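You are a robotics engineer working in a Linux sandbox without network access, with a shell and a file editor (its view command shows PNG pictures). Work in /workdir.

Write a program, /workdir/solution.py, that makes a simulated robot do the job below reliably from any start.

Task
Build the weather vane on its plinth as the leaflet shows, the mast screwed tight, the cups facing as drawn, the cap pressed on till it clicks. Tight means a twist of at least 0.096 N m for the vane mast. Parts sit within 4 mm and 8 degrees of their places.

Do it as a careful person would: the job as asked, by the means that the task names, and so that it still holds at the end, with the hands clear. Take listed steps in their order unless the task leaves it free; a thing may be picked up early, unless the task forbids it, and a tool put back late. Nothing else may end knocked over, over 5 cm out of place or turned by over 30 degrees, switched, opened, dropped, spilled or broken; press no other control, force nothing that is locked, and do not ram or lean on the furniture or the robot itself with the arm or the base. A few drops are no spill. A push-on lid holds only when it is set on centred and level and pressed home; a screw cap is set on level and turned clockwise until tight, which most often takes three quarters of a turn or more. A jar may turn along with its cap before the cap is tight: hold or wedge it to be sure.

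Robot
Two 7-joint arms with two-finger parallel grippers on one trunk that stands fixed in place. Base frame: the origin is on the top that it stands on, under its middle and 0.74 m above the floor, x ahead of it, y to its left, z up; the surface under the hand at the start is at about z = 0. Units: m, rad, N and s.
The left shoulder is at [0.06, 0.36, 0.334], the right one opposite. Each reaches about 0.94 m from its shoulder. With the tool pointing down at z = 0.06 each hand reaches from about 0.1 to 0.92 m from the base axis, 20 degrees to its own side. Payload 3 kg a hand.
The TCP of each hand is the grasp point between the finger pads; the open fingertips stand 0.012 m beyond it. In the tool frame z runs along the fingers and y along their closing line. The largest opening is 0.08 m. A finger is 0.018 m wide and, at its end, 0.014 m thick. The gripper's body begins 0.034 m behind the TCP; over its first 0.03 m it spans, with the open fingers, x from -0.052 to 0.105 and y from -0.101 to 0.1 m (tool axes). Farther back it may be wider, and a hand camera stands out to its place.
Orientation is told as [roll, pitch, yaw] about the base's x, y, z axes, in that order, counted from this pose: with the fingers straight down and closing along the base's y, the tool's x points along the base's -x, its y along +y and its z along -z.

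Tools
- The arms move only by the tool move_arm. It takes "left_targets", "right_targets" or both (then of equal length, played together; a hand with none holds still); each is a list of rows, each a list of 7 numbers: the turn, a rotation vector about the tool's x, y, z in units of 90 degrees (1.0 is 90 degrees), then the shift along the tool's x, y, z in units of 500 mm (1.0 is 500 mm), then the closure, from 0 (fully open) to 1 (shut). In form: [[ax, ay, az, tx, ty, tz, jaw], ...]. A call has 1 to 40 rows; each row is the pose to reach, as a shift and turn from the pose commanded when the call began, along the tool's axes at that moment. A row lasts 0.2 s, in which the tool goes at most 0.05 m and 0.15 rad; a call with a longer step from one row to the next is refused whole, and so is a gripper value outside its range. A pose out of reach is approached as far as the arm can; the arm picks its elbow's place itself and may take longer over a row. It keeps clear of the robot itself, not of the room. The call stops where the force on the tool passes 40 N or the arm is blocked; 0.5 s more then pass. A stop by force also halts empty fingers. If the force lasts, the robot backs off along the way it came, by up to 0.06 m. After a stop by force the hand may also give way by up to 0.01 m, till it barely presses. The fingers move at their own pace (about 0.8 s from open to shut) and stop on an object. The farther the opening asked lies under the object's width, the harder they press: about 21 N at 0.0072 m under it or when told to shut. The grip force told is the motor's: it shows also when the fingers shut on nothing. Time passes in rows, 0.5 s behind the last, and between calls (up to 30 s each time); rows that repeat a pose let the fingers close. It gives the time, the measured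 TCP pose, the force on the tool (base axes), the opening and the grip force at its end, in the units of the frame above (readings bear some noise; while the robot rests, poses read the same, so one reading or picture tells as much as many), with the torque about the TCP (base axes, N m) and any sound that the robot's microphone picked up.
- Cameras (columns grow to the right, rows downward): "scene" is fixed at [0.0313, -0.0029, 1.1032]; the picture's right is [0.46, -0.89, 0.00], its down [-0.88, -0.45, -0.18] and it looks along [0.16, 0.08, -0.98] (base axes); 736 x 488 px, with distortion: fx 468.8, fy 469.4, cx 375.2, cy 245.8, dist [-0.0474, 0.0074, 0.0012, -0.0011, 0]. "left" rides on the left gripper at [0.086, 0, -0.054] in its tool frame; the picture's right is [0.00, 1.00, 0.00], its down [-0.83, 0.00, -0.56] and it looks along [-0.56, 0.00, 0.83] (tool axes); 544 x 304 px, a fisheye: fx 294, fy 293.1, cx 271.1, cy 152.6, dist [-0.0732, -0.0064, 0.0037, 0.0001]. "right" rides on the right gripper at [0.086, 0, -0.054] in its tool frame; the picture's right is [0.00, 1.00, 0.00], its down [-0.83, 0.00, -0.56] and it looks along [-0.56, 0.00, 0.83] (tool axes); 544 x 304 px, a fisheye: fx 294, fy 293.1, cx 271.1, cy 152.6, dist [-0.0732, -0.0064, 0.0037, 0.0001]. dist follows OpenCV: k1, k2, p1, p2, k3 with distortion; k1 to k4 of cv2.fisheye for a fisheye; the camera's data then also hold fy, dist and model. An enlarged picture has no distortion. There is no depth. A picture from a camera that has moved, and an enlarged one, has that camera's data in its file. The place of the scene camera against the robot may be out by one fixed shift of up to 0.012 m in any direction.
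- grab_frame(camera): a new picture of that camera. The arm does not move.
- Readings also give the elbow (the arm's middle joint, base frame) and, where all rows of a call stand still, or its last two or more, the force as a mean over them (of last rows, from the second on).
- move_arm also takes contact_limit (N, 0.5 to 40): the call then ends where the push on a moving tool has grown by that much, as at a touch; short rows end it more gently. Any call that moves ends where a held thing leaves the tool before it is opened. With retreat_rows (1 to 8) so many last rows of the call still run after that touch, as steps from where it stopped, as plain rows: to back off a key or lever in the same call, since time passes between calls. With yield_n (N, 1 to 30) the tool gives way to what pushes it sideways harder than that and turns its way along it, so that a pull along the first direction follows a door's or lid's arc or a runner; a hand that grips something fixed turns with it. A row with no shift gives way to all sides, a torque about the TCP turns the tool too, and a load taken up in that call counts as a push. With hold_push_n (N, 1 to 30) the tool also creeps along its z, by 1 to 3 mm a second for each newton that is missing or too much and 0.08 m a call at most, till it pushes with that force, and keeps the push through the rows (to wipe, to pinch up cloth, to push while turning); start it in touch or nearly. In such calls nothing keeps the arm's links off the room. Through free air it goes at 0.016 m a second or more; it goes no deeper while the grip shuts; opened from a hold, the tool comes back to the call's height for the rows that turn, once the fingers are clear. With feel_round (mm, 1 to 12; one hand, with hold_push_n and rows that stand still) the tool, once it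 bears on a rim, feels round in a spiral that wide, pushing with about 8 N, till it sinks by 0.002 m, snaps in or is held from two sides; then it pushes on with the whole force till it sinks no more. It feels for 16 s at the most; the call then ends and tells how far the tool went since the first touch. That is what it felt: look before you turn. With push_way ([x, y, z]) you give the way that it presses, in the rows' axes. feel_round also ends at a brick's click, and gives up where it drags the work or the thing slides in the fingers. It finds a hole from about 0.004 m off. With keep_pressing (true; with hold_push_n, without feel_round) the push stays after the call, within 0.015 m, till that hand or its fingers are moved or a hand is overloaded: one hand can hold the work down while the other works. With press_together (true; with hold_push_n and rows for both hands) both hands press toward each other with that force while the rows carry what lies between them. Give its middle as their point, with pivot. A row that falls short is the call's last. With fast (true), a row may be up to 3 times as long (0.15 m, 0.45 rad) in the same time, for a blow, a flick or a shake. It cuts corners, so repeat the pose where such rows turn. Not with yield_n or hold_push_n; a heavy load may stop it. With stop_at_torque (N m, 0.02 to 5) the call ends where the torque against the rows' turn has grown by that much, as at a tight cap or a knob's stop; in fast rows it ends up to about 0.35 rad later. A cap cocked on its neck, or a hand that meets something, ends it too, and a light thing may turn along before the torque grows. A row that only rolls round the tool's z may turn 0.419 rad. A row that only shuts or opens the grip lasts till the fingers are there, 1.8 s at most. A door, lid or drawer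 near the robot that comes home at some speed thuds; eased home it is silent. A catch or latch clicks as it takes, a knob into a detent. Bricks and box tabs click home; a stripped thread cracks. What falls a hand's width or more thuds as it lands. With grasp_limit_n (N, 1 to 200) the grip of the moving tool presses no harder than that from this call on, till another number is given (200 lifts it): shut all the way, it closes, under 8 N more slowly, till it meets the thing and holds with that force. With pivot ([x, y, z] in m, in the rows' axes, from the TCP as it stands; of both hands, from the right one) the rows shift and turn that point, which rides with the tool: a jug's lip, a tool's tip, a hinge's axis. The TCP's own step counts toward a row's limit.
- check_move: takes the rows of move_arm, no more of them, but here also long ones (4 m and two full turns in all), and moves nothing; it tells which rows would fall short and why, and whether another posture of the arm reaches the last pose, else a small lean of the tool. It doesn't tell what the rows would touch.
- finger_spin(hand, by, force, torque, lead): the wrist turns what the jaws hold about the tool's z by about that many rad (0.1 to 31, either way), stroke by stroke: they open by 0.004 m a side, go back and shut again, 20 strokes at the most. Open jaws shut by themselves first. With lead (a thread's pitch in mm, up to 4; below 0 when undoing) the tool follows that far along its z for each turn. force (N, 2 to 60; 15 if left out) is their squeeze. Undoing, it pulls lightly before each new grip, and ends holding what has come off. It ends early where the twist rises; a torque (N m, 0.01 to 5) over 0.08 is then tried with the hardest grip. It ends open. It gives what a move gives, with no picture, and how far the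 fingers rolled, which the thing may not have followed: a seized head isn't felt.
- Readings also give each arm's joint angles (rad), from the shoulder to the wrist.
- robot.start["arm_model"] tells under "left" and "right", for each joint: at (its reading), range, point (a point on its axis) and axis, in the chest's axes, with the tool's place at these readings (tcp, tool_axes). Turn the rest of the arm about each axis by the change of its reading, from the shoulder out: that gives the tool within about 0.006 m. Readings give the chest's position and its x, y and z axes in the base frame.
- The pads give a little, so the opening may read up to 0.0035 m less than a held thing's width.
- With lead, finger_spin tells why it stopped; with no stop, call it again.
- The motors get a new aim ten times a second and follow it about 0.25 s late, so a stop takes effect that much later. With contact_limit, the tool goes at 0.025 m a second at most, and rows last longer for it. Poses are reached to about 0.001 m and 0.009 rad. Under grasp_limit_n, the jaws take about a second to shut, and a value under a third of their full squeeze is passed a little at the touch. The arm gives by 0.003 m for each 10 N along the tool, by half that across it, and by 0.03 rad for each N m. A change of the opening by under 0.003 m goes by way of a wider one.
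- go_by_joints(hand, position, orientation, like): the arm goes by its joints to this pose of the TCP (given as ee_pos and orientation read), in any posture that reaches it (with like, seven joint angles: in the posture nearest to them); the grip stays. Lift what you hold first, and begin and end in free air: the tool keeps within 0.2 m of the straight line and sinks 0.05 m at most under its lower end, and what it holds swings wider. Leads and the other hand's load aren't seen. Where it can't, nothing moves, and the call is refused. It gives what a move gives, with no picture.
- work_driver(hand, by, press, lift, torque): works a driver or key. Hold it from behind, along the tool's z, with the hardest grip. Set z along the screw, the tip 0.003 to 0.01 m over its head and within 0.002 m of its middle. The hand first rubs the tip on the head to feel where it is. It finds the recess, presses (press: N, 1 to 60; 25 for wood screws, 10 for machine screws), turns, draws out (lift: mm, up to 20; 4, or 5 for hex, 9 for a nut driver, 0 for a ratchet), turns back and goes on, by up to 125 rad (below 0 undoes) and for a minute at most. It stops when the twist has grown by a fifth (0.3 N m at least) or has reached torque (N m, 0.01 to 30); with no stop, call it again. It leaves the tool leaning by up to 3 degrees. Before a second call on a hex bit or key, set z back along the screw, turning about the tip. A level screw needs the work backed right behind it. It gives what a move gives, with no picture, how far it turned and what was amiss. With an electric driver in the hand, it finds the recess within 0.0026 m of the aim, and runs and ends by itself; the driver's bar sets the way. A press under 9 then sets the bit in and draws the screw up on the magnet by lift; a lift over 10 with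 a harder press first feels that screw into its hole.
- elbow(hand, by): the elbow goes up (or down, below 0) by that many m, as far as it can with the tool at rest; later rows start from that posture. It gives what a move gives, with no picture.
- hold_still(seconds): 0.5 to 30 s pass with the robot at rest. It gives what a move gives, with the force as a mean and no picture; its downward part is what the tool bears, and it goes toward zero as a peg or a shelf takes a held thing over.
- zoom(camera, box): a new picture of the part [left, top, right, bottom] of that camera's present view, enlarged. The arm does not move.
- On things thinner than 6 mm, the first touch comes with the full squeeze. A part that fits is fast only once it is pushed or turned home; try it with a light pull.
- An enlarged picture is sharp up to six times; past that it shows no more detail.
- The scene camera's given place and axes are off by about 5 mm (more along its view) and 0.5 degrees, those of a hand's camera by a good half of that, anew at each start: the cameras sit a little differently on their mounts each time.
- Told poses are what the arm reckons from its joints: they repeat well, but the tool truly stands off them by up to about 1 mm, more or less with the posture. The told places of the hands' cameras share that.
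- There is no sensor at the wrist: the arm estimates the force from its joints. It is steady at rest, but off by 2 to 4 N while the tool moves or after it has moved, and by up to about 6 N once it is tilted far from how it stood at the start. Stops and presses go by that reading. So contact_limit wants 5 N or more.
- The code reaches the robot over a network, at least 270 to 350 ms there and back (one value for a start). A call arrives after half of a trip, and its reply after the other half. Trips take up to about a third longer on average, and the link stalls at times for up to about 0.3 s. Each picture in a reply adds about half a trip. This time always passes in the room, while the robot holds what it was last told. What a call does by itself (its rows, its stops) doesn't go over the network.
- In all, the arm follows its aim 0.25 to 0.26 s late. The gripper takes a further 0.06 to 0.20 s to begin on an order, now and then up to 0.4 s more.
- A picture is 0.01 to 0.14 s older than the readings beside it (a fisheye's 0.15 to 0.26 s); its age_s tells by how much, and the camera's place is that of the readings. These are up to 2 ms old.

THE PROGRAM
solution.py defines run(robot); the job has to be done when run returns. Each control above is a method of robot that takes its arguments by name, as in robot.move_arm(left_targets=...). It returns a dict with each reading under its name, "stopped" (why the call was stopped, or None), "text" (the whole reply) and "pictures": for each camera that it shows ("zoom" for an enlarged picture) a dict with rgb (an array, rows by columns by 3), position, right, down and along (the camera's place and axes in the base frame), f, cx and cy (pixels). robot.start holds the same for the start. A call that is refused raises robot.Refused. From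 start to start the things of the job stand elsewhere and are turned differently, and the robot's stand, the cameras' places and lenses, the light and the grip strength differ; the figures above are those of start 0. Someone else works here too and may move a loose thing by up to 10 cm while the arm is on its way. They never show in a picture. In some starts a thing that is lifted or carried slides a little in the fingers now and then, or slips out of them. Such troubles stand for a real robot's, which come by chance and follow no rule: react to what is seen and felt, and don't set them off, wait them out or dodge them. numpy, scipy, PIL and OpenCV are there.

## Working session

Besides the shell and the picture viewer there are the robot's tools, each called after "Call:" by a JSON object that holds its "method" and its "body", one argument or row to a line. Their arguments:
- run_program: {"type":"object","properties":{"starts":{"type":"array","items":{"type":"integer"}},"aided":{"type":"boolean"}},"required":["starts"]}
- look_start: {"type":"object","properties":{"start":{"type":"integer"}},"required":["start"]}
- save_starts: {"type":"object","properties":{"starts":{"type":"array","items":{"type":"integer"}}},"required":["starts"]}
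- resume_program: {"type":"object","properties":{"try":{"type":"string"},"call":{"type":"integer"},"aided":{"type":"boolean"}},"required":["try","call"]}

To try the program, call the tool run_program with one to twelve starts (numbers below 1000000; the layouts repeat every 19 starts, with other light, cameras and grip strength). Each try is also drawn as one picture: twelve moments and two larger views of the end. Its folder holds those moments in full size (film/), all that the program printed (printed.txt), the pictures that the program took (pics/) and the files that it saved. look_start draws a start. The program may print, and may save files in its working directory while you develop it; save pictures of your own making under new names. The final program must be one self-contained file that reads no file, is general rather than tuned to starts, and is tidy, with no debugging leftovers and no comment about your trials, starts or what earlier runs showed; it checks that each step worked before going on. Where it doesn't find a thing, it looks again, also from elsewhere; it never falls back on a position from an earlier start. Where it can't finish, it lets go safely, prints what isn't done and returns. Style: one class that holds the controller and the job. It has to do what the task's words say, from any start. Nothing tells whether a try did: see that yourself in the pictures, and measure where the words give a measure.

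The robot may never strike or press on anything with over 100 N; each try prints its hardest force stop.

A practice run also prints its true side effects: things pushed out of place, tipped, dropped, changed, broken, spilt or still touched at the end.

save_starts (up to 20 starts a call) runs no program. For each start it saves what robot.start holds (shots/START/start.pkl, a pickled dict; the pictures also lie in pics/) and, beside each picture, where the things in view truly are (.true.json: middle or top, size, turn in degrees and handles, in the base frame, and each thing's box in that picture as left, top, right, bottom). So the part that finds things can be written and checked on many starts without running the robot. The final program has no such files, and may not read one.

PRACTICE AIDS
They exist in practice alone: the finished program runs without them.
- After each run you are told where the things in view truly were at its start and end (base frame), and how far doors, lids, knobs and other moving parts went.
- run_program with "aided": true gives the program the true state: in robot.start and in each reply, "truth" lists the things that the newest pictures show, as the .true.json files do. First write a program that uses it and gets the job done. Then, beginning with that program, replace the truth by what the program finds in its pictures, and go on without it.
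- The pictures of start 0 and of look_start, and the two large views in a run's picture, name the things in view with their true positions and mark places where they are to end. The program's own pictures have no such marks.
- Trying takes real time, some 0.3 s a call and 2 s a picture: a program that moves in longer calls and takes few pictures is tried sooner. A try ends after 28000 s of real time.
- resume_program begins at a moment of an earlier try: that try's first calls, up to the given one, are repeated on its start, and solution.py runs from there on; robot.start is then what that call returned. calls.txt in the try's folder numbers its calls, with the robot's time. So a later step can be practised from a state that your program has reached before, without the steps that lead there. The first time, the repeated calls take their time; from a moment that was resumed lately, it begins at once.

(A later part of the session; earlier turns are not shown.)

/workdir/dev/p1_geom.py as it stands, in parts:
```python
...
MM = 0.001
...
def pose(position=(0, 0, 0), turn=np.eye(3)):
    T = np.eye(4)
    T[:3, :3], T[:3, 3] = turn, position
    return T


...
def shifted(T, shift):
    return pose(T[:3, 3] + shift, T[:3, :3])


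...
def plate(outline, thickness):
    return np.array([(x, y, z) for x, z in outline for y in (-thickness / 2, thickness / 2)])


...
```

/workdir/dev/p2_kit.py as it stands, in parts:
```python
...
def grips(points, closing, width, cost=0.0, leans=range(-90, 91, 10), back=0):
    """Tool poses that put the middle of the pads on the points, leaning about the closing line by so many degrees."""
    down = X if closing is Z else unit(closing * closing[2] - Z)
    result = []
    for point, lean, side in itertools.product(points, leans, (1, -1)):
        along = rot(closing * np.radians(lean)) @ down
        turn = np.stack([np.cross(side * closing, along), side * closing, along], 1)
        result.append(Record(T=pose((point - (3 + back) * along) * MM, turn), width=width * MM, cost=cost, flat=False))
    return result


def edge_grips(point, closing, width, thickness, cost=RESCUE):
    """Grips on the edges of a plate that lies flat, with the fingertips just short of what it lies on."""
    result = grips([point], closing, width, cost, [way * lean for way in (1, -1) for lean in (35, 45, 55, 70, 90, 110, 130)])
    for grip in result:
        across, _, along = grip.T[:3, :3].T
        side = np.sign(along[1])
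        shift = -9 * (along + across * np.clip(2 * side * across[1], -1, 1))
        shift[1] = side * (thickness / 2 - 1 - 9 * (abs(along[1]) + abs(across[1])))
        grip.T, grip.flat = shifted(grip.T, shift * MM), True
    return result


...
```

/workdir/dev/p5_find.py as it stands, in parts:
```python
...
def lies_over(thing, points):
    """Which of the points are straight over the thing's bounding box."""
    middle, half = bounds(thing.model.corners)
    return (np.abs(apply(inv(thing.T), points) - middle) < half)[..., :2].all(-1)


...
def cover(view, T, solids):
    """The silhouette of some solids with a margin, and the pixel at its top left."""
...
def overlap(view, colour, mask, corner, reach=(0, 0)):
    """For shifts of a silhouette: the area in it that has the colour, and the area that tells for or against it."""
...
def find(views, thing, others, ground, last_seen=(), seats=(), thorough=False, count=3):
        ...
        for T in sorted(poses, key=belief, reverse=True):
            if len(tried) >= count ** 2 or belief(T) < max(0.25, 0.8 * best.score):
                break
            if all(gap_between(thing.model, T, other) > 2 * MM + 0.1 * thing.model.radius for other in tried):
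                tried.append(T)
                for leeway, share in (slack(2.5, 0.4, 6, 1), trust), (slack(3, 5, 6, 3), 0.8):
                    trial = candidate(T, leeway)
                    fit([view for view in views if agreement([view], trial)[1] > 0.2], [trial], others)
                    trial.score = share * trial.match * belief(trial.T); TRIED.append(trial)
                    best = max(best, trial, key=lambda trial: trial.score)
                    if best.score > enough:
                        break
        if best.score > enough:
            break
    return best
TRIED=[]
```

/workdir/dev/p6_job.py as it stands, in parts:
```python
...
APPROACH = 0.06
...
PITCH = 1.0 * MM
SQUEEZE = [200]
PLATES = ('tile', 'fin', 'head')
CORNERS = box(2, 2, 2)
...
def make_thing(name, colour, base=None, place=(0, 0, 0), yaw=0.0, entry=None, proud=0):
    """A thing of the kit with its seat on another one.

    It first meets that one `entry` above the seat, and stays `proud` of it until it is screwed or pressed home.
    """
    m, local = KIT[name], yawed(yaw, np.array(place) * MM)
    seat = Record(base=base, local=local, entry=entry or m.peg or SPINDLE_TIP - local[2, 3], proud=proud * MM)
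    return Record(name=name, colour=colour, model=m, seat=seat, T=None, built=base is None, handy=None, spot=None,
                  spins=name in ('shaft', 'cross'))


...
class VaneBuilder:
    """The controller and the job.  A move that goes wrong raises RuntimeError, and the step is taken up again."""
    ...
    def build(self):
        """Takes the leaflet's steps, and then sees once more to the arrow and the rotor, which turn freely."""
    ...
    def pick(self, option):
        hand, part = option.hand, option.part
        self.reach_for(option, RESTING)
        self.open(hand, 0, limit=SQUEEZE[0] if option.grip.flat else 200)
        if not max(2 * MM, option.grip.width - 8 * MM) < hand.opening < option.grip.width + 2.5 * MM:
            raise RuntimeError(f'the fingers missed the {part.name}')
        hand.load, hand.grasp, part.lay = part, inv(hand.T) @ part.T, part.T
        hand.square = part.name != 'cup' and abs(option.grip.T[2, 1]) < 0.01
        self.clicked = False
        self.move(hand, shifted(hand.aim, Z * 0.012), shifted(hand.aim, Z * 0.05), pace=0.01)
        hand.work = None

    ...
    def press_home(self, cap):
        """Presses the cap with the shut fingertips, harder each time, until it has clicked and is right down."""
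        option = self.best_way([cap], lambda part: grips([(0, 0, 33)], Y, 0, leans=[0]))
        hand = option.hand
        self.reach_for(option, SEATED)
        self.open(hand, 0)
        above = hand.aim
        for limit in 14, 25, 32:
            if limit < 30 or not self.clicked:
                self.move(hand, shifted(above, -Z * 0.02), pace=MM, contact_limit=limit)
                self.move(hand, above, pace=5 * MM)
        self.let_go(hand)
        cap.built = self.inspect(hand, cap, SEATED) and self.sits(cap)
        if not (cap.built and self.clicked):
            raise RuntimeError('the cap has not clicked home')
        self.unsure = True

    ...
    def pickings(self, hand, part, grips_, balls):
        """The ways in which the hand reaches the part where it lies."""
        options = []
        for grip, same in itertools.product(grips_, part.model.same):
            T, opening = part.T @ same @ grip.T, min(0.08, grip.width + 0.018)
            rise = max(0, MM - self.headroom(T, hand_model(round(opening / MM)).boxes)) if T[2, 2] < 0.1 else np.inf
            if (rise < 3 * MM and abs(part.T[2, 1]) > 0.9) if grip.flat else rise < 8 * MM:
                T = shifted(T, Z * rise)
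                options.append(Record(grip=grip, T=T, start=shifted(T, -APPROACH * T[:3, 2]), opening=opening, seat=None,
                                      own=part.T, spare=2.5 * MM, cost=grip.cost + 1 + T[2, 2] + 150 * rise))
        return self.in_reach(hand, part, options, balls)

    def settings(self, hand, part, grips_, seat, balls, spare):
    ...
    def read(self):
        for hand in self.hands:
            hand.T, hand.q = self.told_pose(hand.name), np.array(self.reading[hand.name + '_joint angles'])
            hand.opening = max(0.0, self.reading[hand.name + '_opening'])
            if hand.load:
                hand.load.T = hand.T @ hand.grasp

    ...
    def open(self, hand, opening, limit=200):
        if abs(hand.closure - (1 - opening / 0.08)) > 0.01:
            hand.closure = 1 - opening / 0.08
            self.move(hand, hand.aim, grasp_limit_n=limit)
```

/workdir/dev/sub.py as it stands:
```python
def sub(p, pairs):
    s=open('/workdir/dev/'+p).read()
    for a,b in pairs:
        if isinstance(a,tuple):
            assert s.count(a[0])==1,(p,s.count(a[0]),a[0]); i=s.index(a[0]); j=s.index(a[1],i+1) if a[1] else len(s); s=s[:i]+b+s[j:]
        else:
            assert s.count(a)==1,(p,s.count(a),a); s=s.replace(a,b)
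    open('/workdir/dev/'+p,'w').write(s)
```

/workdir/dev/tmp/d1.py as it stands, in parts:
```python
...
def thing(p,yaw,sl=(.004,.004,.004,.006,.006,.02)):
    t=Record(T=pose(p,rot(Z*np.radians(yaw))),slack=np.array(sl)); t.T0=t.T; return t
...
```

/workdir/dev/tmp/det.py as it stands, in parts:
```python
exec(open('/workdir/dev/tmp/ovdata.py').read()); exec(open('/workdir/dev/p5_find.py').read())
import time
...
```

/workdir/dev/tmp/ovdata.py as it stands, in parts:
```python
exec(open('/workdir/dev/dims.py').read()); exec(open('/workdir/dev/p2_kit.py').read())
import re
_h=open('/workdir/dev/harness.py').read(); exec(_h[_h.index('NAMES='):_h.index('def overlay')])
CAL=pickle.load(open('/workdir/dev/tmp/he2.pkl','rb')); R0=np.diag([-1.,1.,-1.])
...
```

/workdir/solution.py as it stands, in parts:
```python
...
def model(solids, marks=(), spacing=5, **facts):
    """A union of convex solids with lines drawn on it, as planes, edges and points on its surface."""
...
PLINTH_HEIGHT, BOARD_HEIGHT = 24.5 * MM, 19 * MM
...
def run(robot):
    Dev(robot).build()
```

```bash
cd /workdir && sed -n 771,1049p dev/p6_job.py; cat dev/harness.py
```

```text
    def survey(self):
        """Finds the loose parts anew.  It looks again from elsewhere for one that is missing or had a mishap."""
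        views, found = [], []
        sought = sorted((part for part in self.parts if not part.built),
                        key=lambda part: -norm(bounds(np.concatenate(part.model.dyed))[1]) + (part.colour == 'black'))
        last_seen = [Record(**vars(part)) for part in sought if part.T is not None and part is not self.suspect]
        for attempt, needed in enumerate((0.55, 0.45, 0.4, 0.35)):
            views += self.overview(first=attempt == 0)
            if views and (self.plinth.T is not None or self.find_plinth(views)):
                self.sort_out(views, found, wide=attempt > 0)
                for part in sought:
                    if not among(part, found) and (attempt or part is not self.suspect):
                        found += [part] * self.find_part(views, part, found, last_seen, needed, thorough=attempt > 0)
                if len(found) == len(sought):
                    break
        if self.plinth.T is None:
            raise RuntimeError('the plinth is not to be seen')
        for part in sought:
            if not among(part, found):
                part.T = None
        self.map_board(views)
        for part in found:
            if part.doubtful and not part.built:
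                self.look_closer(part, [other for other in found if other is not part])
        self.unsure, self.suspect = False, None

    def look_closer(self, part, found):
        """Finds how a part lies from nearby and from two sides, trying every way in which it can rest."""
        target, views = apply(part.T, part.model.middle), []
        hand = max(self.hands, key=lambda hand: hand.side * target[1])
        for _ in range(2):
            last = unit((target - (hand.T @ hand.mount)[:3, 3]) * (1, 1, 0))
            self.view_from_aside(hand, target, self.known(part), [self.robot_balls(hand.other, hand.other.q)],
                                 lambda sights: 4 * (sights @ last) ** 2 + 6 * (sights[:, 2] + 0.6) ** 2)
            views.append(self.look(hand, target, part.model.radius + 0.08))
            self.sort_out(views[-1:], found, wide=True)
        best = find(views, part, self.known(part) + self.hand_models(), self.ground, [part.T], thorough=True, count=24)
        if best.score > 0.35 and norm(apply(best.T, part.model.middle) - target) < part.model.radius:
            part.T, part.handy = best.T, None

    def sort_out(self, views, found, wide):
        """Classifies the pixels, sees how the arrow and the rotor stand, and blots out all that is known."""
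        for view in views:
            classify(view, self.board, wide)
        built = [part for part in self.parts if part.built]
        for base in built:
            if base.spins and not wide:
                self.find_turn(views, base)
        for view, thing in itertools.product(views, self.hand_models() + built + found):
            blot(view, thing)
        for view in views:
            blot(view, Record(model=LABEL, T=self.board.T))

    def find_turn(self, views, base):
        riders = [part for part in self.parts if part is base or (part.built and part.seat.base is base)]

        def belief(turn):
            T = base.T @ yawed(turn) @ inv(base.T)
            return np.mean([agreement(views, Record(model=part.model, colour=part.colour, T=T @ part.T))[0]
                            for part in riders]) - 0.02 * abs(turn)

        self.carry(base, base.T @ yawed(max(np.radians(np.arange(-180, 180, 4)), key=belief)))
        self.accept(self.measure(views, base, SWAYING))

    def find_plinth(self, views):
        """Finds the plinth, and north by the colours of the compass on it."""
        for view in views:
            classify(view, self.board)
        best = find(views, self.plinth, self.hand_models(), lambda point: self.board.T[2, 3])
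        if best.score < 0.3:
            return False
        point = part_model([box((14, 32), 10, (0, 0.5))])
        self.plinth.T = levelled(max((best.T @ same for same in self.plinth.model.same), key=lambda T: sum(
            agreement(views, Record(model=point, colour=colour, T=T @ yawed(k * PI / 2)))[0]
            for k, colour in enumerate(COMPASS))))
        self.board.T = yawed(wrap(heading(best.T[:3, 0]), PI / 2), best.T[:3, 3] - Z * PLINTH_HEIGHT)
        self.walls = self.board.T[:2, 3] + ROOM
        return True

    def find_part(self, views, part, found, last_seen, needed, thorough):
        others = [thing for thing in self.known() if thing.built] + found + self.hand_models()
        alike = [other.T for other in last_seen if (other.name, other.colour) == (part.name, part.colour)]
        best = find(views, part, others, self.ground, alike, [self.place(part.seat)] * part.seat.base.built, thorough)
        if best.score < needed:
            return False
        if part.T is None or gap_between(part.model, part.T, best.T) > 6 * MM:
            part.handy = None
        part.T, part.spot, part.doubtful = best.T, None, thorough and best.score < 0.75
        if self.sits(part):
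            part.built, part.T = True, shifted(self.place(part.seat), Z * part.seat.proud)
        for view in views:
            blot(view, part)
        return True

    def map_board(self, views):
        """Notes the bare places on the board, its low wooden holders and pins, and the leaflet behind it."""
        grid = apply(self.board.T, np.mgrid[-0.09:0.171:0.01, -0.37:0.371:0.01, :1].reshape(3, -1).T)
        bare, holders = np.zeros(len(grid), bool), [np.zeros((0, 3))]
        for view in views:
            empty = cv2.erode(np.uint8(view.maps['board'] > 0.3) & view.open, np.ones((25, 25)), borderValue=0)
            bare |= cv2.remap(empty, np.float32(project(view, grid))[None], None, cv2.INTER_NEAREST)[0] > 0
            wood = cv2.erode(np.uint8(view.maps['wood'] > 0.5) & view.open, RIM[:5, :5])
            holders.append(back_project(view, np.argwhere(wood[::4, ::4])[:, ::-1] * 4, self.floor + 0.01))
        holders = np.unique((np.concatenate(holders) / (5 * MM)).round(), axis=0) * 5 * MM
        holders = holders[lies_over(self.board, holders)] * (1, 1, 0) + Z * (self.floor + 0.009)
        if self.pins is None:  # a part with a bore is laid out on a pin
            places = [part.T[:3, 3] for part in self.known(self.plinth) if not part.model.peg]
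            self.pins = as_balls(np.reshape(places, (-1, 3)) + Z * 0.009, 3 * MM)
        self.free = grid[bare]
        self.fixtures = np.concatenate([self.stand, self.pins, as_balls(holders),
                                        as_balls(apply(self.board.T, LEAFLET), 0.008),
                                        as_balls(apply(self.board.T, BOARD_RIM - Z * 4 * MM))])

    def hand_models(self):
        return [Record(model=hand_model(round(hand.opening / MM)), T=hand.T) for hand in self.hands]

    def inspect(self, hand, thing, leeways):
        """Measures a thing with one hand's camera, and tells whether it was recognised."""
        view = self.look(hand, apply(thing.T, thing.model.middle), thing.model.radius + 0.012)
        return self.accept(self.measure([view], thing, leeways))

    def watch(self, hand, part):
        """Measures a part and the thing that it goes onto with both cameras; tells whether the part was recognised."""
        base = part.seat.base
        centre = apply(self.place(part.seat), Z * (min(self.height(part), part.seat.entry) + 8 * MM))
        views = [self.look(h, centre, 0.045) for h in (hand, hand.other)]
        views[1].slack = slack(0.8, 0.12, 0.12)
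        lower = self.measure(views, base, SWAYING if base.spins else FIXED)
        self.accept(lower)
        upper = self.measure(views, part, HELD if hand.load else SEATED)
        fit(views, [lower, upper], self.hand_models() + self.known(base, part), search=False)
        self.accept(lower)
        return self.accept(upper)

    def measure(self, views, thing, leeways):
        """The best fit of a thing's model near its expected pose; the search is widened while the fit is poor."""
        trials, best = self.trials(thing, leeways), None
        leeway = trials[0].slack
        for trial in trials:
            if best and best.score > 0.93 - 2.6 * trial.handicap:
                break
            fit([Record(**vars(view)) for view in views], [trial], self.hand_models() + self.known(thing))
            trial.score, trial.slack = trial.match - trial.handicap, leeway
            best = best if best and best.score >= trial.score else trial
        return best

    def trials(self, thing, leeways):
        """The poses from which to fit a thing's model, the likeliest first."""
        holder = next((hand for hand in self.hands if hand.load is thing), None)
        T = self.unloaded(thing) if leeways is FIXED or leeways is SWAYING else thing.T
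        m = showing(thing.model, T) if leeways is RESTING else thing.model
        pivot, axes, firmness, slid = m.middle, np.eye(3), 1, []
        if holder:
            pad, line, across = apply(holder.T, Z * 3 * MM), holder.T[:3, 1], holder.T[:3, 0]
            if holder.square:  # the pads keep the part's upright square to the closing line
                across, firmness = unit(np.cross(line, T[:3, 2])), (1, 1, 1, 1, 1, 5)
                T = twisted(T, np.append(np.zeros(3), across * (line @ T[:3, 2])), pad)
            pivot, axes = apply(inv(T), pad), np.stack([line, np.cross(across, line), across], 1)
            slid = [(twisted(T, np.append(-Z * drop, line * turn), pad), leeways[-1], 0.12) for drop, turn in SLIDES]
        return [Record(thing=thing, holder=holder, model=m, pivot=pivot, axes=axes, T=start, slack=leeway / firmness,
                       handicap=handicap)
                for start, leeway, handicap in [(T, leeway, 0.04 * k) for k, leeway in enumerate(leeways)] + slid]

    def accept(self, trial):
        """Takes a fitted pose as the thing's own if enough of its edges were found."""
        if trial.match > 0.5:
            self.carry(trial.thing, trial.T)
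            if trial.holder:
                trial.holder.grasp = inv(trial.holder.T) @ trial.T
        return trial.match > 0.5

    def unloaded(self, thing):
        """The pose of a built thing when nothing presses on it: level on its seat."""
        home = thing.T if thing is self.plinth else self.place(thing.seat)
        return yawed(heading((home if thing.name == 'mast' else thing.T)[:3, 0]), home[:3, 3])

    def carry(self, base, T):
        """Gives a thing a new pose; all that is built on it goes along."""
        for part in self.parts:
            if part.built and part.seat.base is base:
                self.carry(part, T @ inv(base.T) @ part.T)
        base.T = T

    def post_watcher(self, option):
        """Brings the free hand's camera to where it sees the part's seat from the side."""
        hand, watcher, part = option.hand, option.hand.other, option.part
        self.open(watcher, 0.08)
        target = apply(self.place(part.seat), Z * (part.seat.entry - part.model.peg + 4 * MM))
        holding = shifted(option.T, Z * part.seat.entry)
        screens = [Record(model=hand_model(round(hand.opening / MM)), T=holding)] + self.known(part, part.seat.base)
        first_sight = unit((apply(holding, hand.mount[:3, 3]) - target) * (1, 1, 0))
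        balls = [self.robot_balls(hand, q) for q in (*option.postures, hand.q)]
        self.view_from_aside(watcher, target, screens, balls,
                             lambda sights: 3 * (sights @ first_sight) ** 2 + 3 * (sights[:, 2] + 0.35) ** 2)

    def view_from_aside(self, hand, target, screens, balls, dislike):
        """Takes a hand to a free place from which its camera sees the target, if there is one."""
        way, rise, distance, roll, pan, nod = self.random.uniform(
            (-PI, 0.1, 0.2, -1.6, -0.5, -0.2), (PI, 1.0, 0.5, 1.6, 0.5, 0.3), (2500, 6)).T
        sights = Rotation.from_euler('yz', np.stack([rise, way], 1))
        cameras = np.tile(np.eye(4), (len(way), 1, 1))
        cameras[:, :3, :3] = (sights.as_matrix() @ np.stack([Y, Z, X], 1)
                              @ Rotation.from_euler('xyz', np.stack([-nod, pan, roll], 1)).as_matrix())
        cameras[:, :3, 3] = target - distance[:, None] * sights.apply(X)
        tools = cameras @ inv(hand.mount)
        tools = tools[(tools[:, 2, 3] > self.floor + 0.05) & (hand.side * (tools[:, 1, 3] - target[1]) > -0.05)]
        postures, costs = inverse(hand.arm, tools)
        costs += 0.15 * norm(postures - hand.q)
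        if self.in_view(hand, target) and not self.failures:
            tools, postures, costs = np.vstack([tools, [hand.T]]), np.vstack([postures, hand.q]), np.append(costs, -0.3)
        eyes = (tools @ hand.mount)[:, :3, 3]
        costs += dislike(unit(target - eyes)) + 7 * norm(target - eyes)
        spots = target + np.concatenate([ring(8 * MM, z, 6) for z in (0, 6 * MM)])
        balls, boxes = np.concatenate([self.surroundings(), *balls]), self.hand_boxes(hand)
        ranking = []
        for k in np.argsort(costs)[:np.isfinite(costs).sum()]:
            if len(ranking) > 2 and costs[k] > sorted(ranking)[2][0]:
                break
            if self.gaps(hand, postures[k][None], boxes, balls)[0] > 0.012:
                ranking.append((costs[k] + 8 * hidden(eyes[k], spots, screens, 0).mean(), k))
        for _, k in sorted(ranking)[:6]:
            route = self.route(hand, postures[k], rounds=1)
            if route is not None and self.follow(hand, route, tools[k]):
                return

    @staticmethod
    def in_view(hand, point):
        x, y, z = apply(inv(hand.T @ hand.mount), point)
        return abs(x) < 0.6 * z and -0.35 * z < y < 0.25 * z

    # -------------------------------------------------------------------------------------------------- the robot

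    def told_pose(self, name):
        turn = Rotation.from_euler('xyz', self.reading[name + '_orientation']).as_matrix()
        return pose(self.reading[name + '_ee_pos'], turn @ TOOL_DOWN)

    def read(self):
        for hand in self.hands:
            hand.T, hand.q = self.told_pose(hand.name), np.array(self.reading[hand.name + '_joint angles'])
            hand.opening = max(0.0, self.reading[hand.name + '_opening'])
            if hand.load:
                hand.load.T = hand.T @ hand.grasp

    def call(self, control, **arguments):
        self.reading = getattr(self.robot, control)(**arguments)
        self.read()
        self.clicked |= 'snap' in self.reading['text'] or 'click' in self.reading['text']
        return self.reading

    def move(self, hand, *poses, pace=0.04, **options):
        """Moves the tool straight from pose to pose, by at most `pace` in a row."""
        rows, back = [], inv(hand.aim)
        last = np.zeros(6)
        for T in poses:
            relative = back @ T
            goal = np.concatenate([rotvec(relative[:3, :3]), relative[:3, 3]])
            count = int(max(norm((goal - last)[:3]) / 0.12, norm((goal - last)[3:]) / pace)) + 1
            rows += [[*(row[:3] / (PI / 2)), *(row[3:] / 0.5), hand.closure]
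                     for row in np.linspace(last, goal, count + 1)[1:]]
            last = goal
        reply = self.call('move_arm', **{hand.name + '_targets': np.array(rows).tolist()}, **options)
        return self.after_move(hand, poses[-1], reply, touching='contact_limit' in options)

    def after_move(self, hand, aim, reply, touching=False):
        """Keeps track of the commanded pose and of the load; tells whether the move ran to its end."""
        complete = not reply['stopped'] and 'out of reach' not in reply['text']
        hand.aim = aim if complete else hand.T
        if hand.load and hand.opening < 2 * MM:
            part, hand.load = hand.load, None
            part.T = part.lay
            raise RuntimeError(f'the {part.name} slipped out of the fingers')
        if not complete and not touching:
            raise RuntimeError(reply['stopped'] or 'a pose is out of reach')
        return complete

    def open(self, hand, opening, limit=200):
        if abs(hand.closure - (1 - opening / 0.08)) > 0.01:
            hand.closure = 1 - opening / 0.08
            self.move(hand, hand.aim, grasp_limit_n=limit)


# ======================================================================= development harness (not part of the final)
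import pickle, time, os, sys
from PIL import Image
NAMES={'north tile':('tile','red'),'east tile':('tile','yellow'),'south tile':('tile','blue'),'west tile':('tile','green'),'bearing bead':('bead','white'),
 'arrow shaft':('shaft','wood'),'arrow head':('head','red'),'tail fin':('fin','blue'),'spacer tube':('spacer','black'),'rotor cross':('cross','wood'),
 'wind cup':('cup','white'),'vane mast':('mast','wood'),'spindle cap':('cap','black')}
def from_truth(t):
    name,colour=NAMES[t['name']]; m=KIT[name]; R=rot(Z*np.radians(t['yaw']-(90 if name=='cup' else 0)))
    return Record(name=name,colour=colour,model=m,T=pose(np.array(t['centre'])-R@m.middle,R),seat=None,tilt=t['tilt'])
def overlay(view,things,others=()):
    im=view.rgb.copy()
    for k,t in enumerate(things):
        _,px,_=edge_points(view,t,[o for o in (*things,*others) if o is not t],200)
        for u,v in px: cv2.circle(im,(int(round(u*8)),int(round(v*8))),6,[(0,255,255),(255,0,255)][k%2],-1,cv2.LINE_AA,3)
    return im[::-1,::-1]
def tilt_of(T): return np.degrees(angle(T[:3,2],Z))
def show_T(t): return f"{(apply(t.T,t.model.middle)/MM).round(1)} y{np.degrees(heading(t.T[:3,0])):.1f} t{tilt_of(t.T):.1f}"
class Dev(VaneBuilder):
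    n=0; ncall=0; truth=()
    def __init__(s,robot):
        s.log=open('log.txt','w'); s.cpu=time.process_time()
        if 'arm_model' in robot.start and robot.start['clock']<0.1: super().__init__(robot)
        else: s.resume(robot)
    def resume(s,robot):
        import glob
        for f in sorted(glob.glob('/workdir/runs/*/state_*.pkl'))[::-1]:
            if abs(float(f.split('_t')[-1][:-4])-robot.start['clock'])<0.35:
                d=pickle.load(open(f,'rb'))
                if all(norm(np.subtract(d['reading'][k],robot.start[k]))<0.002 for k in('left_ee_pos','right_ee_pos')): break
        else: raise SystemExit('no state')
        s.__dict__.update(d); s.robot=robot; s.reading=robot.start; s.board.model=BOARD
        fresh=[p for st in leaflet(make_thing('plinth','brown')) for p in st]
        for t,n in zip(s.parts,fresh):
            t.seat.local,t.seat.entry,t.seat.proud=n.seat.local,n.seat.entry,n.seat.proud
            for k,v in vars(n).items(): vars(t).setdefault(k,v)
        for t in(s.plinth,*s.parts): t.model=KIT[t.name]
        for h in s.hands: vars(h).setdefault('refused',[]); vars(h).setdefault('square',bool(h.load) and h.load.name!='cup')
        for k,v in dict(mishaps=0,screwed=0.0,suspect=None,pins=np.zeros((0,4))).items(): vars(s).setdefault(k,v)
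        s.read(); s.note('resumed',f)
        while len(s.steps)>1 and s.steps[0][0].name!=s.step_name: del s.steps[0]
    def save(s):
        ms=[(t,t.model) for t in(s.plinth,s.board,*s.parts)]
        for t,_ in ms: t.model=None
        d={k:v for k,v in s.__dict__.items() if k not in('robot','log','cpu','tried','fits')}; d['reading']={k:v for k,v in s.reading.items() if k!='pictures'}
        pickle.dump(d,open(f"state_{s.ncall:04d}_t{s.last_clock:.1f}.pkl",'wb'))
        for t,m in ms: t.model=m
    last_clock=0
    def advance(s,step):
        s.step_name=step[0].name; s.note('== advance',step[0].name,'call',s.ncall,'load',[h.load and h.load.name for h in s.hands],'unsure' if s.unsure else '')
        if not any(h.work for h in s.hands) and s.ncall: s.save()
        try: return super().advance(step)
        except (RuntimeError,s.robot.Refused) as e: s.note('!! TROUBLE',e); raise
        except Exception as e:
            import traceback; s.note('!! CRASH',traceback.format_exc()); raise
    def note(s,*a,views=None,things=None,others=()):
        tag=''
        if views:
            s.n+=1; tag=f'#{s.n:03d}'
            ims=[overlay(v,things,others) for v in views]
            if len(ims)>3: ims=[np.vstack(ims[k::len(ims)//2]) for k in range(len(ims)//2)] if len(ims)%2==0 else ims
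            H=max(i.shape[0] for i in ims)
            Image.fromarray(np.hstack([np.pad(i,((0,H-i.shape[0]),(0,0),(0,0))) for i in ims])).save(f'v{s.n:03d}.jpg',quality=88)
            pickle.dump(dict(views=[(v.T,v.f,v.centre,cv2.imencode('.jpg',v.rgb,[1,97])[1]) for v in views],things=[(getattr(getattr(t,'thing',t),'name',''),t.T) for t in things],
               hands=[(h.T,h.opening) for h in s.hands],world=[(t.name,t.T) for t in s.known()]),open(f'v{s.n:03d}.pkl','wb'))
        print(f"{s.reading['clock']:6.1f}",tag,*a,file=s.log,flush=True)
    def call(s,control,**k):
        cpu=time.process_time()-s.cpu; s.ncall+=1
        try: r=super().call(control,**k)
        except s.robot.Refused as e: s.note('REFUSED',control,e); raise
        s.cpu=time.process_time(); s.last_clock=r['clock']
        h=k.get('hand') or ('left' if 'left_targets' in k else 'right')
        extra=[l for l in r['text'].split('\n') if not l.startswith(('left_','right_','clock','chest','truth')) and 'joints allow' not in l and 'so far' not in l and 'head pan' not in l]
        s.note('  ',s.ncall,control[:4],h[0],r[h+'_ee_pos'],r[h+'_orientation'],'F',r[h+'_wrist_force'],'op',r[h+'_opening'],r[h+'_gripper_force'],
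               {a:b for a,b in k.items() if a not in('hand','position','orientation','like','left_targets','right_targets','grasp_limit_n')} or '',
               'dq %.2f'%np.abs(np.array(k['like'])-r[h+'_joint angles']).max() if 'like' in k else '','cpu %.1f'%cpu if cpu>1.5 else '',*extra)
        return r
    def zoom(s,hand,frame):
        s.ncall+=1
        r=s.robot.zoom(camera=hand.name,box=[int(v) for v in frame]); p=r['pictures']['zoom']; s.last_clock=r.get('clock',s.last_clock)
        s.truth=r.get('truth',[])+[t for t in s.truth if t.get('at')==s.reading['clock']]
        for t in s.truth: t['at']=s.reading['clock']
        return make_view(p['rgb'],hand.T@hand.mount,p['f'],p['cx'],p['cy'])
    def against(s,x):
        mid=apply(x.T,x.model.middle)
        c=[t for t in s.truth if NAMES.get(t['name'],[0])[0]==x.name and norm(t['centre']-mid)<0.03]
        if not c: return ''
        t=min(c,key=lambda t:norm(t['centre']-mid))
        return f"| err {((mid-t['centre'])/MM).round(1)} true y{t['yaw']-(90 if x.name=='cup' else 0):.0f} t{t['tilt']}"
    def measure(s,views,thing,lee):
        t=super().measure(views,thing,lee); t.kind={id(RESTING):'rest',id(HELD):'held',id(SEATED):'seat',id(FIXED):'fix',id(SWAYING):'sway'}[id(lee)]; t.before=thing.T; t.views=views
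        s.fits=[t]+getattr(s,'fits',[]); return t
    def report(s):
        trials,s.fits=s.fits,[]
        for k,tr in enumerate(trials):
            t=tr.thing; views=tr.views; off=f"d{norm(apply(t.T,t.model.middle)-apply(tr.before,t.model.middle))/MM:.1f}/{np.degrees(norm(rotvec((inv(t.T)@tr.before)[:3,:3]))):.0f}"
            if len(views)>1 and k==0: off+=f" off {(apply(inv(s.place(t.seat))@t.T,-Z*t.model.peg)/MM+Z*t.model.peg/MM).round(1)}"
            s.note('M',t.name,tr.kind,f"m{tr.match:.2f}{'W'*round(tr.handicap/0.04)}",show_T(t),off,s.against(t),views=views if k==0 else None,things=trials,others=s.hand_models()+s.known(*(x.thing for x in trials)))
    def inspect(s,*a): r=super().inspect(*a); s.report(); return r
    def watch(s,*a): r=super().watch(*a); s.report(); return r
    def find_turn(s,*a): super().find_turn(*a); t=s.fits.pop(0); s.note('M',t.thing.name,'turn',f'm{t.match:.2f}',show_T(t.thing),s.against(t.thing))
    def calibrate(s,hand):
        m=hand.mount; super().calibrate(hand); s.note('cal',hand.name,hand.calibrated,((hand.mount-m)[:3,3]/MM).round(1),np.degrees(rotvec((inv(m)@hand.mount)[:3,:3])).round(2))
    def map_board(s,views):
        super().map_board(views); s.note('survey',len(views),'free',len(s.free),views=views[-6:],things=s.known(),others=s.hand_models())
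        for t in(s.plinth,*s.parts):
            if t.T is None: s.note('   S MISSING',t.colour,t.name)
            elif not t.built or t is s.plinth: s.note('   S',t.colour,t.name,show_T(t),s.against(t))
    def look_closer(s,part,found):
        s.closer=[]; T=part.T; c=time.process_time(); TRIED.clear(); super().look_closer(part,found); vs,s.closer=s.closer,None
        s.note('   CLOSER',part.colour,part.name,show_T(part),f'moved {gap_between(part.model,T,part.T)/MM:.0f} score {max([t.score for t in TRIED],default=0):.2f} n{len(TRIED)} cpu{time.process_time()-c:.0f}',s.against(part),views=vs,things=[part])
    closer=None
    def look(s,*a):
        v=super().look(*a)
        if s.closer is not None: s.closer.append(v)
        return v
    def go_to(s,o):
        s.note('option',o.part.colour,o.part.name,o.hand.name,'to',o.seat and getattr(o.seat.base,'name','board'),f"w{o.grip.width/MM:.0f} tilt{np.degrees(angle(o.T[:3,2],-Z)):.0f} cost{o.cost:.1f} drop{o.drop/MM:.0f}",'at',(o.T[:3,3]/MM).round())
        super().go_to(o)
    def post_watcher(s,o):
        super().post_watcher(o); w=o.hand.other; d=s.place(o.part.seat)[:3,3]-(w.T@w.mount)[:3,3]
        s.note('watcher',w.name,f'dist {norm(d):.2f} way {np.degrees(heading(d)):.0f} down {np.degrees(np.arcsin(-unit(d)[2])):.0f}')
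```

```bash
cd /workdir && cp -r dev/p*.py dev/bak/ && python3 - <<'EOF'
exec(open('/workdir/dev/sub.py').read())
sub('p2_kit.py',[
('''    """Grips on the edges of a plate that lies flat, with the fingertips just short of what it lies on."""
    result = grips([point], closing, width, cost, [way * lean for way in (1, -1) for lean in (35, 45, 55, 70, 90, 110, 130)])
''','''    """Grips on the edges of a plate that lies flat, with the fingertips just short of what it lies on.

    Leaning fingers touch it with their corners only, which gives a poor hold on a thin plate.
    """
    leans = [way * lean for way in (1, -1) for lean in (35, 45, 55, 70, 90, 110, 130)]
    result = grips([point], closing, width, cost, leans)
'''),
('''        grip.T, grip.flat = shifted(grip.T, shift * MM), True
''','''        grip.T, grip.flat = shifted(grip.T, shift * MM), True
        grip.doubt = 3.0 * (thickness < 5 and abs(along[1]) < 0.99)
'''),
('''        result.append(Record(T=pose((point - (3 + back) * along) * MM, turn), width=width * MM, cost=cost, flat=False))
''','''        T = pose((point - (3 + back) * along) * MM, turn)
        result.append(Record(T=T, width=width * MM, cost=cost, doubt=0.0, flat=False))
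'''),
])
sub('p5_find.py',[('; TRIED.append(trial)',''),('TRIED=[]','')])
sub('p6_job.py',[('SQUEEZE = [200]\n',''),('self.open(hand, 0, limit=SQUEEZE[0] if option.grip.flat else 200)','self.open(hand, 0)'),
('''                options.append(Record(grip=grip, T=T, start=shifted(T, -APPROACH * T[:3, 2]), opening=opening, seat=None,
                                      own=part.T, spare=2.5 * MM, cost=grip.cost + 1 + T[2, 2] + 150 * rise))
''','''                options.append(Record(grip=grip, T=T, start=shifted(T, -APPROACH * T[:3, 2]), opening=opening,
                                      seat=None, own=part.T, spare=2.5 * MM,
                                      cost=grip.cost + grip.doubt + 1 + T[2, 2] + 150 * rise))
'''),
('''    return Record(name=name, colour=colour, model=m, seat=seat, T=None, built=base is None, handy=None, spot=None,
                  spins=name in ('shaft', 'cross'))
''','''    return Record(name=name, colour=colour, model=m, seat=seat, spins=name in ('shaft', 'cross'), built=base is None,
                  T=None, doubtful=False, handy=None, spot=None, lay=None)
'''),
])
s=open('/workdir/dev/harness.py').read()
s=s.replace("TRIED.clear(); ","").replace(" score {max([t.score for t in TRIED],default=0):.2f} n{len(TRIED)}","")
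open('/workdir/dev/harness.py','w').write(s)
EOF
cat > dev/final.sh <<'EOF'
#!/bin/sh
cd /workdir; cat dev/p1_geom.py dev/p2_kit.py dev/p3_fit.py dev/p4_arm.py dev/p5_find.py dev/p6_job.py > solution.py
printf '\n\ndef run(robot):\n    VaneBuilder(robot).build()\n' >> solution.py; python3 -c "import ast;ast.parse(open('/workdir/solution.py').read())"
EOF
sh dev/final.sh; awk 'length>120{print FILENAME":"FNR": "$0}' dev/p*.py; python3 -m pyflakes solution.py 2>&1 | head; python3 -m pycodestyle --max-line-length=120 solution.py 2>&1 | head -3; tail -c 200 dev/p5_find.py | cat -A | tail -3; grep -n TRIED dev/*.py dev/tmp/*.py | cut -c1-80
```

```text
dev/p4_arm.py:60:     balls = [(shoulder - Z * drop, radius) for drop, radius in ((0.3, 0.085), (0.22, 0.072), (0.15, 0.068), (0.08, 0.07))]
dev/p5_find.py:92:             inside, shown = np.add((inside, shown), overlap(view, thing.colour, *cover(view, thing.T, thing.model.dyed)))
dev/p6_job.py:101:         return self.floor + PLINTH_HEIGHT * lies_over(self.plinth, points) - BOARD_HEIGHT * ~lies_over(self.board, points)
python3.13: No module named pyflakes
python3.13: No module named pycodestyle
            break$
    return best$
$
dev/tmp/det.py:18:        t0=time.time(); TRIED.clear(); b=find(views,t,known,g)
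dev/tmp/sc.py:24:        TRIED.clear(); c=time.process_time(); ok=super().find_p
dev/tmp/sc.py:25:        part.info=(s.k,max((t.score for t in TRIED),default=0),
dev/tmp/wc2.py:16:        TRIED.clear(); c=time.process_time(); ok=super().find_
dev/tmp/wc2.py:17:        t=max(TRIED,key=lambda t:t.score,default=None)
```

```bash
cd /workdir && python3 - <<'EOF'
exec(open('/workdir/dev/sub.py').read())
sub('p4_arm.py',[('''    balls = [(shoulder - Z * drop, radius) for drop, radius in ((0.3, 0.085), (0.22, 0.072), (0.15, 0.068), (0.08, 0.07))]
''','''    balls = [(shoulder - Z * drop, radius)
             for drop, radius in ((0.3, 0.085), (0.22, 0.072), (0.15, 0.068), (0.08, 0.07))]
''')])
sub('p5_find.py',[('''            inside, shown = np.add((inside, shown), overlap(view, thing.colour, *cover(view, thing.T, thing.model.dyed)))
''','''            silhouette = cover(view, thing.T, thing.model.dyed)
            inside, shown = np.add((inside, shown), overlap(view, thing.colour, *silhouette))
''')])
sub('p6_job.py',[('''        return self.floor + PLINTH_HEIGHT * lies_over(self.plinth, points) - BOARD_HEIGHT * ~lies_over(self.board, points)
''','''        return (self.floor + PLINTH_HEIGHT * lies_over(self.plinth, points)
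                - BOARD_HEIGHT * ~lies_over(self.board, points))
''')])
p='/workdir/dev/p5_find.py'; s=open(p).read().rstrip('\n')+'\n'; open(p,'w').write(s)
EOF
sh dev/final.sh; awk 'length>120' solution.py | wc -l
python3 - <<'EOF'
import ast,re,collections
src=open('/workdir/solution.py').read(); t=ast.parse(src)
names=[]
for n in ast.walk(t):
    if isinstance(n,(ast.FunctionDef,)): names.append(n.name)
for n in t.body:
    if isinstance(n,ast.Assign):
        for x in ast.walk(n.targets[0]):
            if isinstance(x,ast.Name): names.append(x.id)
    if isinstance(n,(ast.Import,ast.ImportFrom)): names+= [a.asname or a.name for a in n.names]
print([n for n in names if len(re.findall(r'\b'+n+r'\b',src))<2])
for f in ast.walk(t):
    if isinstance(f,ast.FunctionDef):
        st={x.id for x in ast.walk(f) if isinstance(x,ast.Name) and isinstance(x.ctx,ast.Store)}|{a.arg for a in f.args.args}
        ld={x.id for x in ast.walk(f) if isinstance(x,ast.Name) and isinstance(x.ctx,ast.Load)}
        if st-ld-{'_','self'}: print(f.name,st-ld)
EOF
grep -n -A3 "^from\|^import" solution.py | head -0
```

```text
0
['run', '__init__']
```

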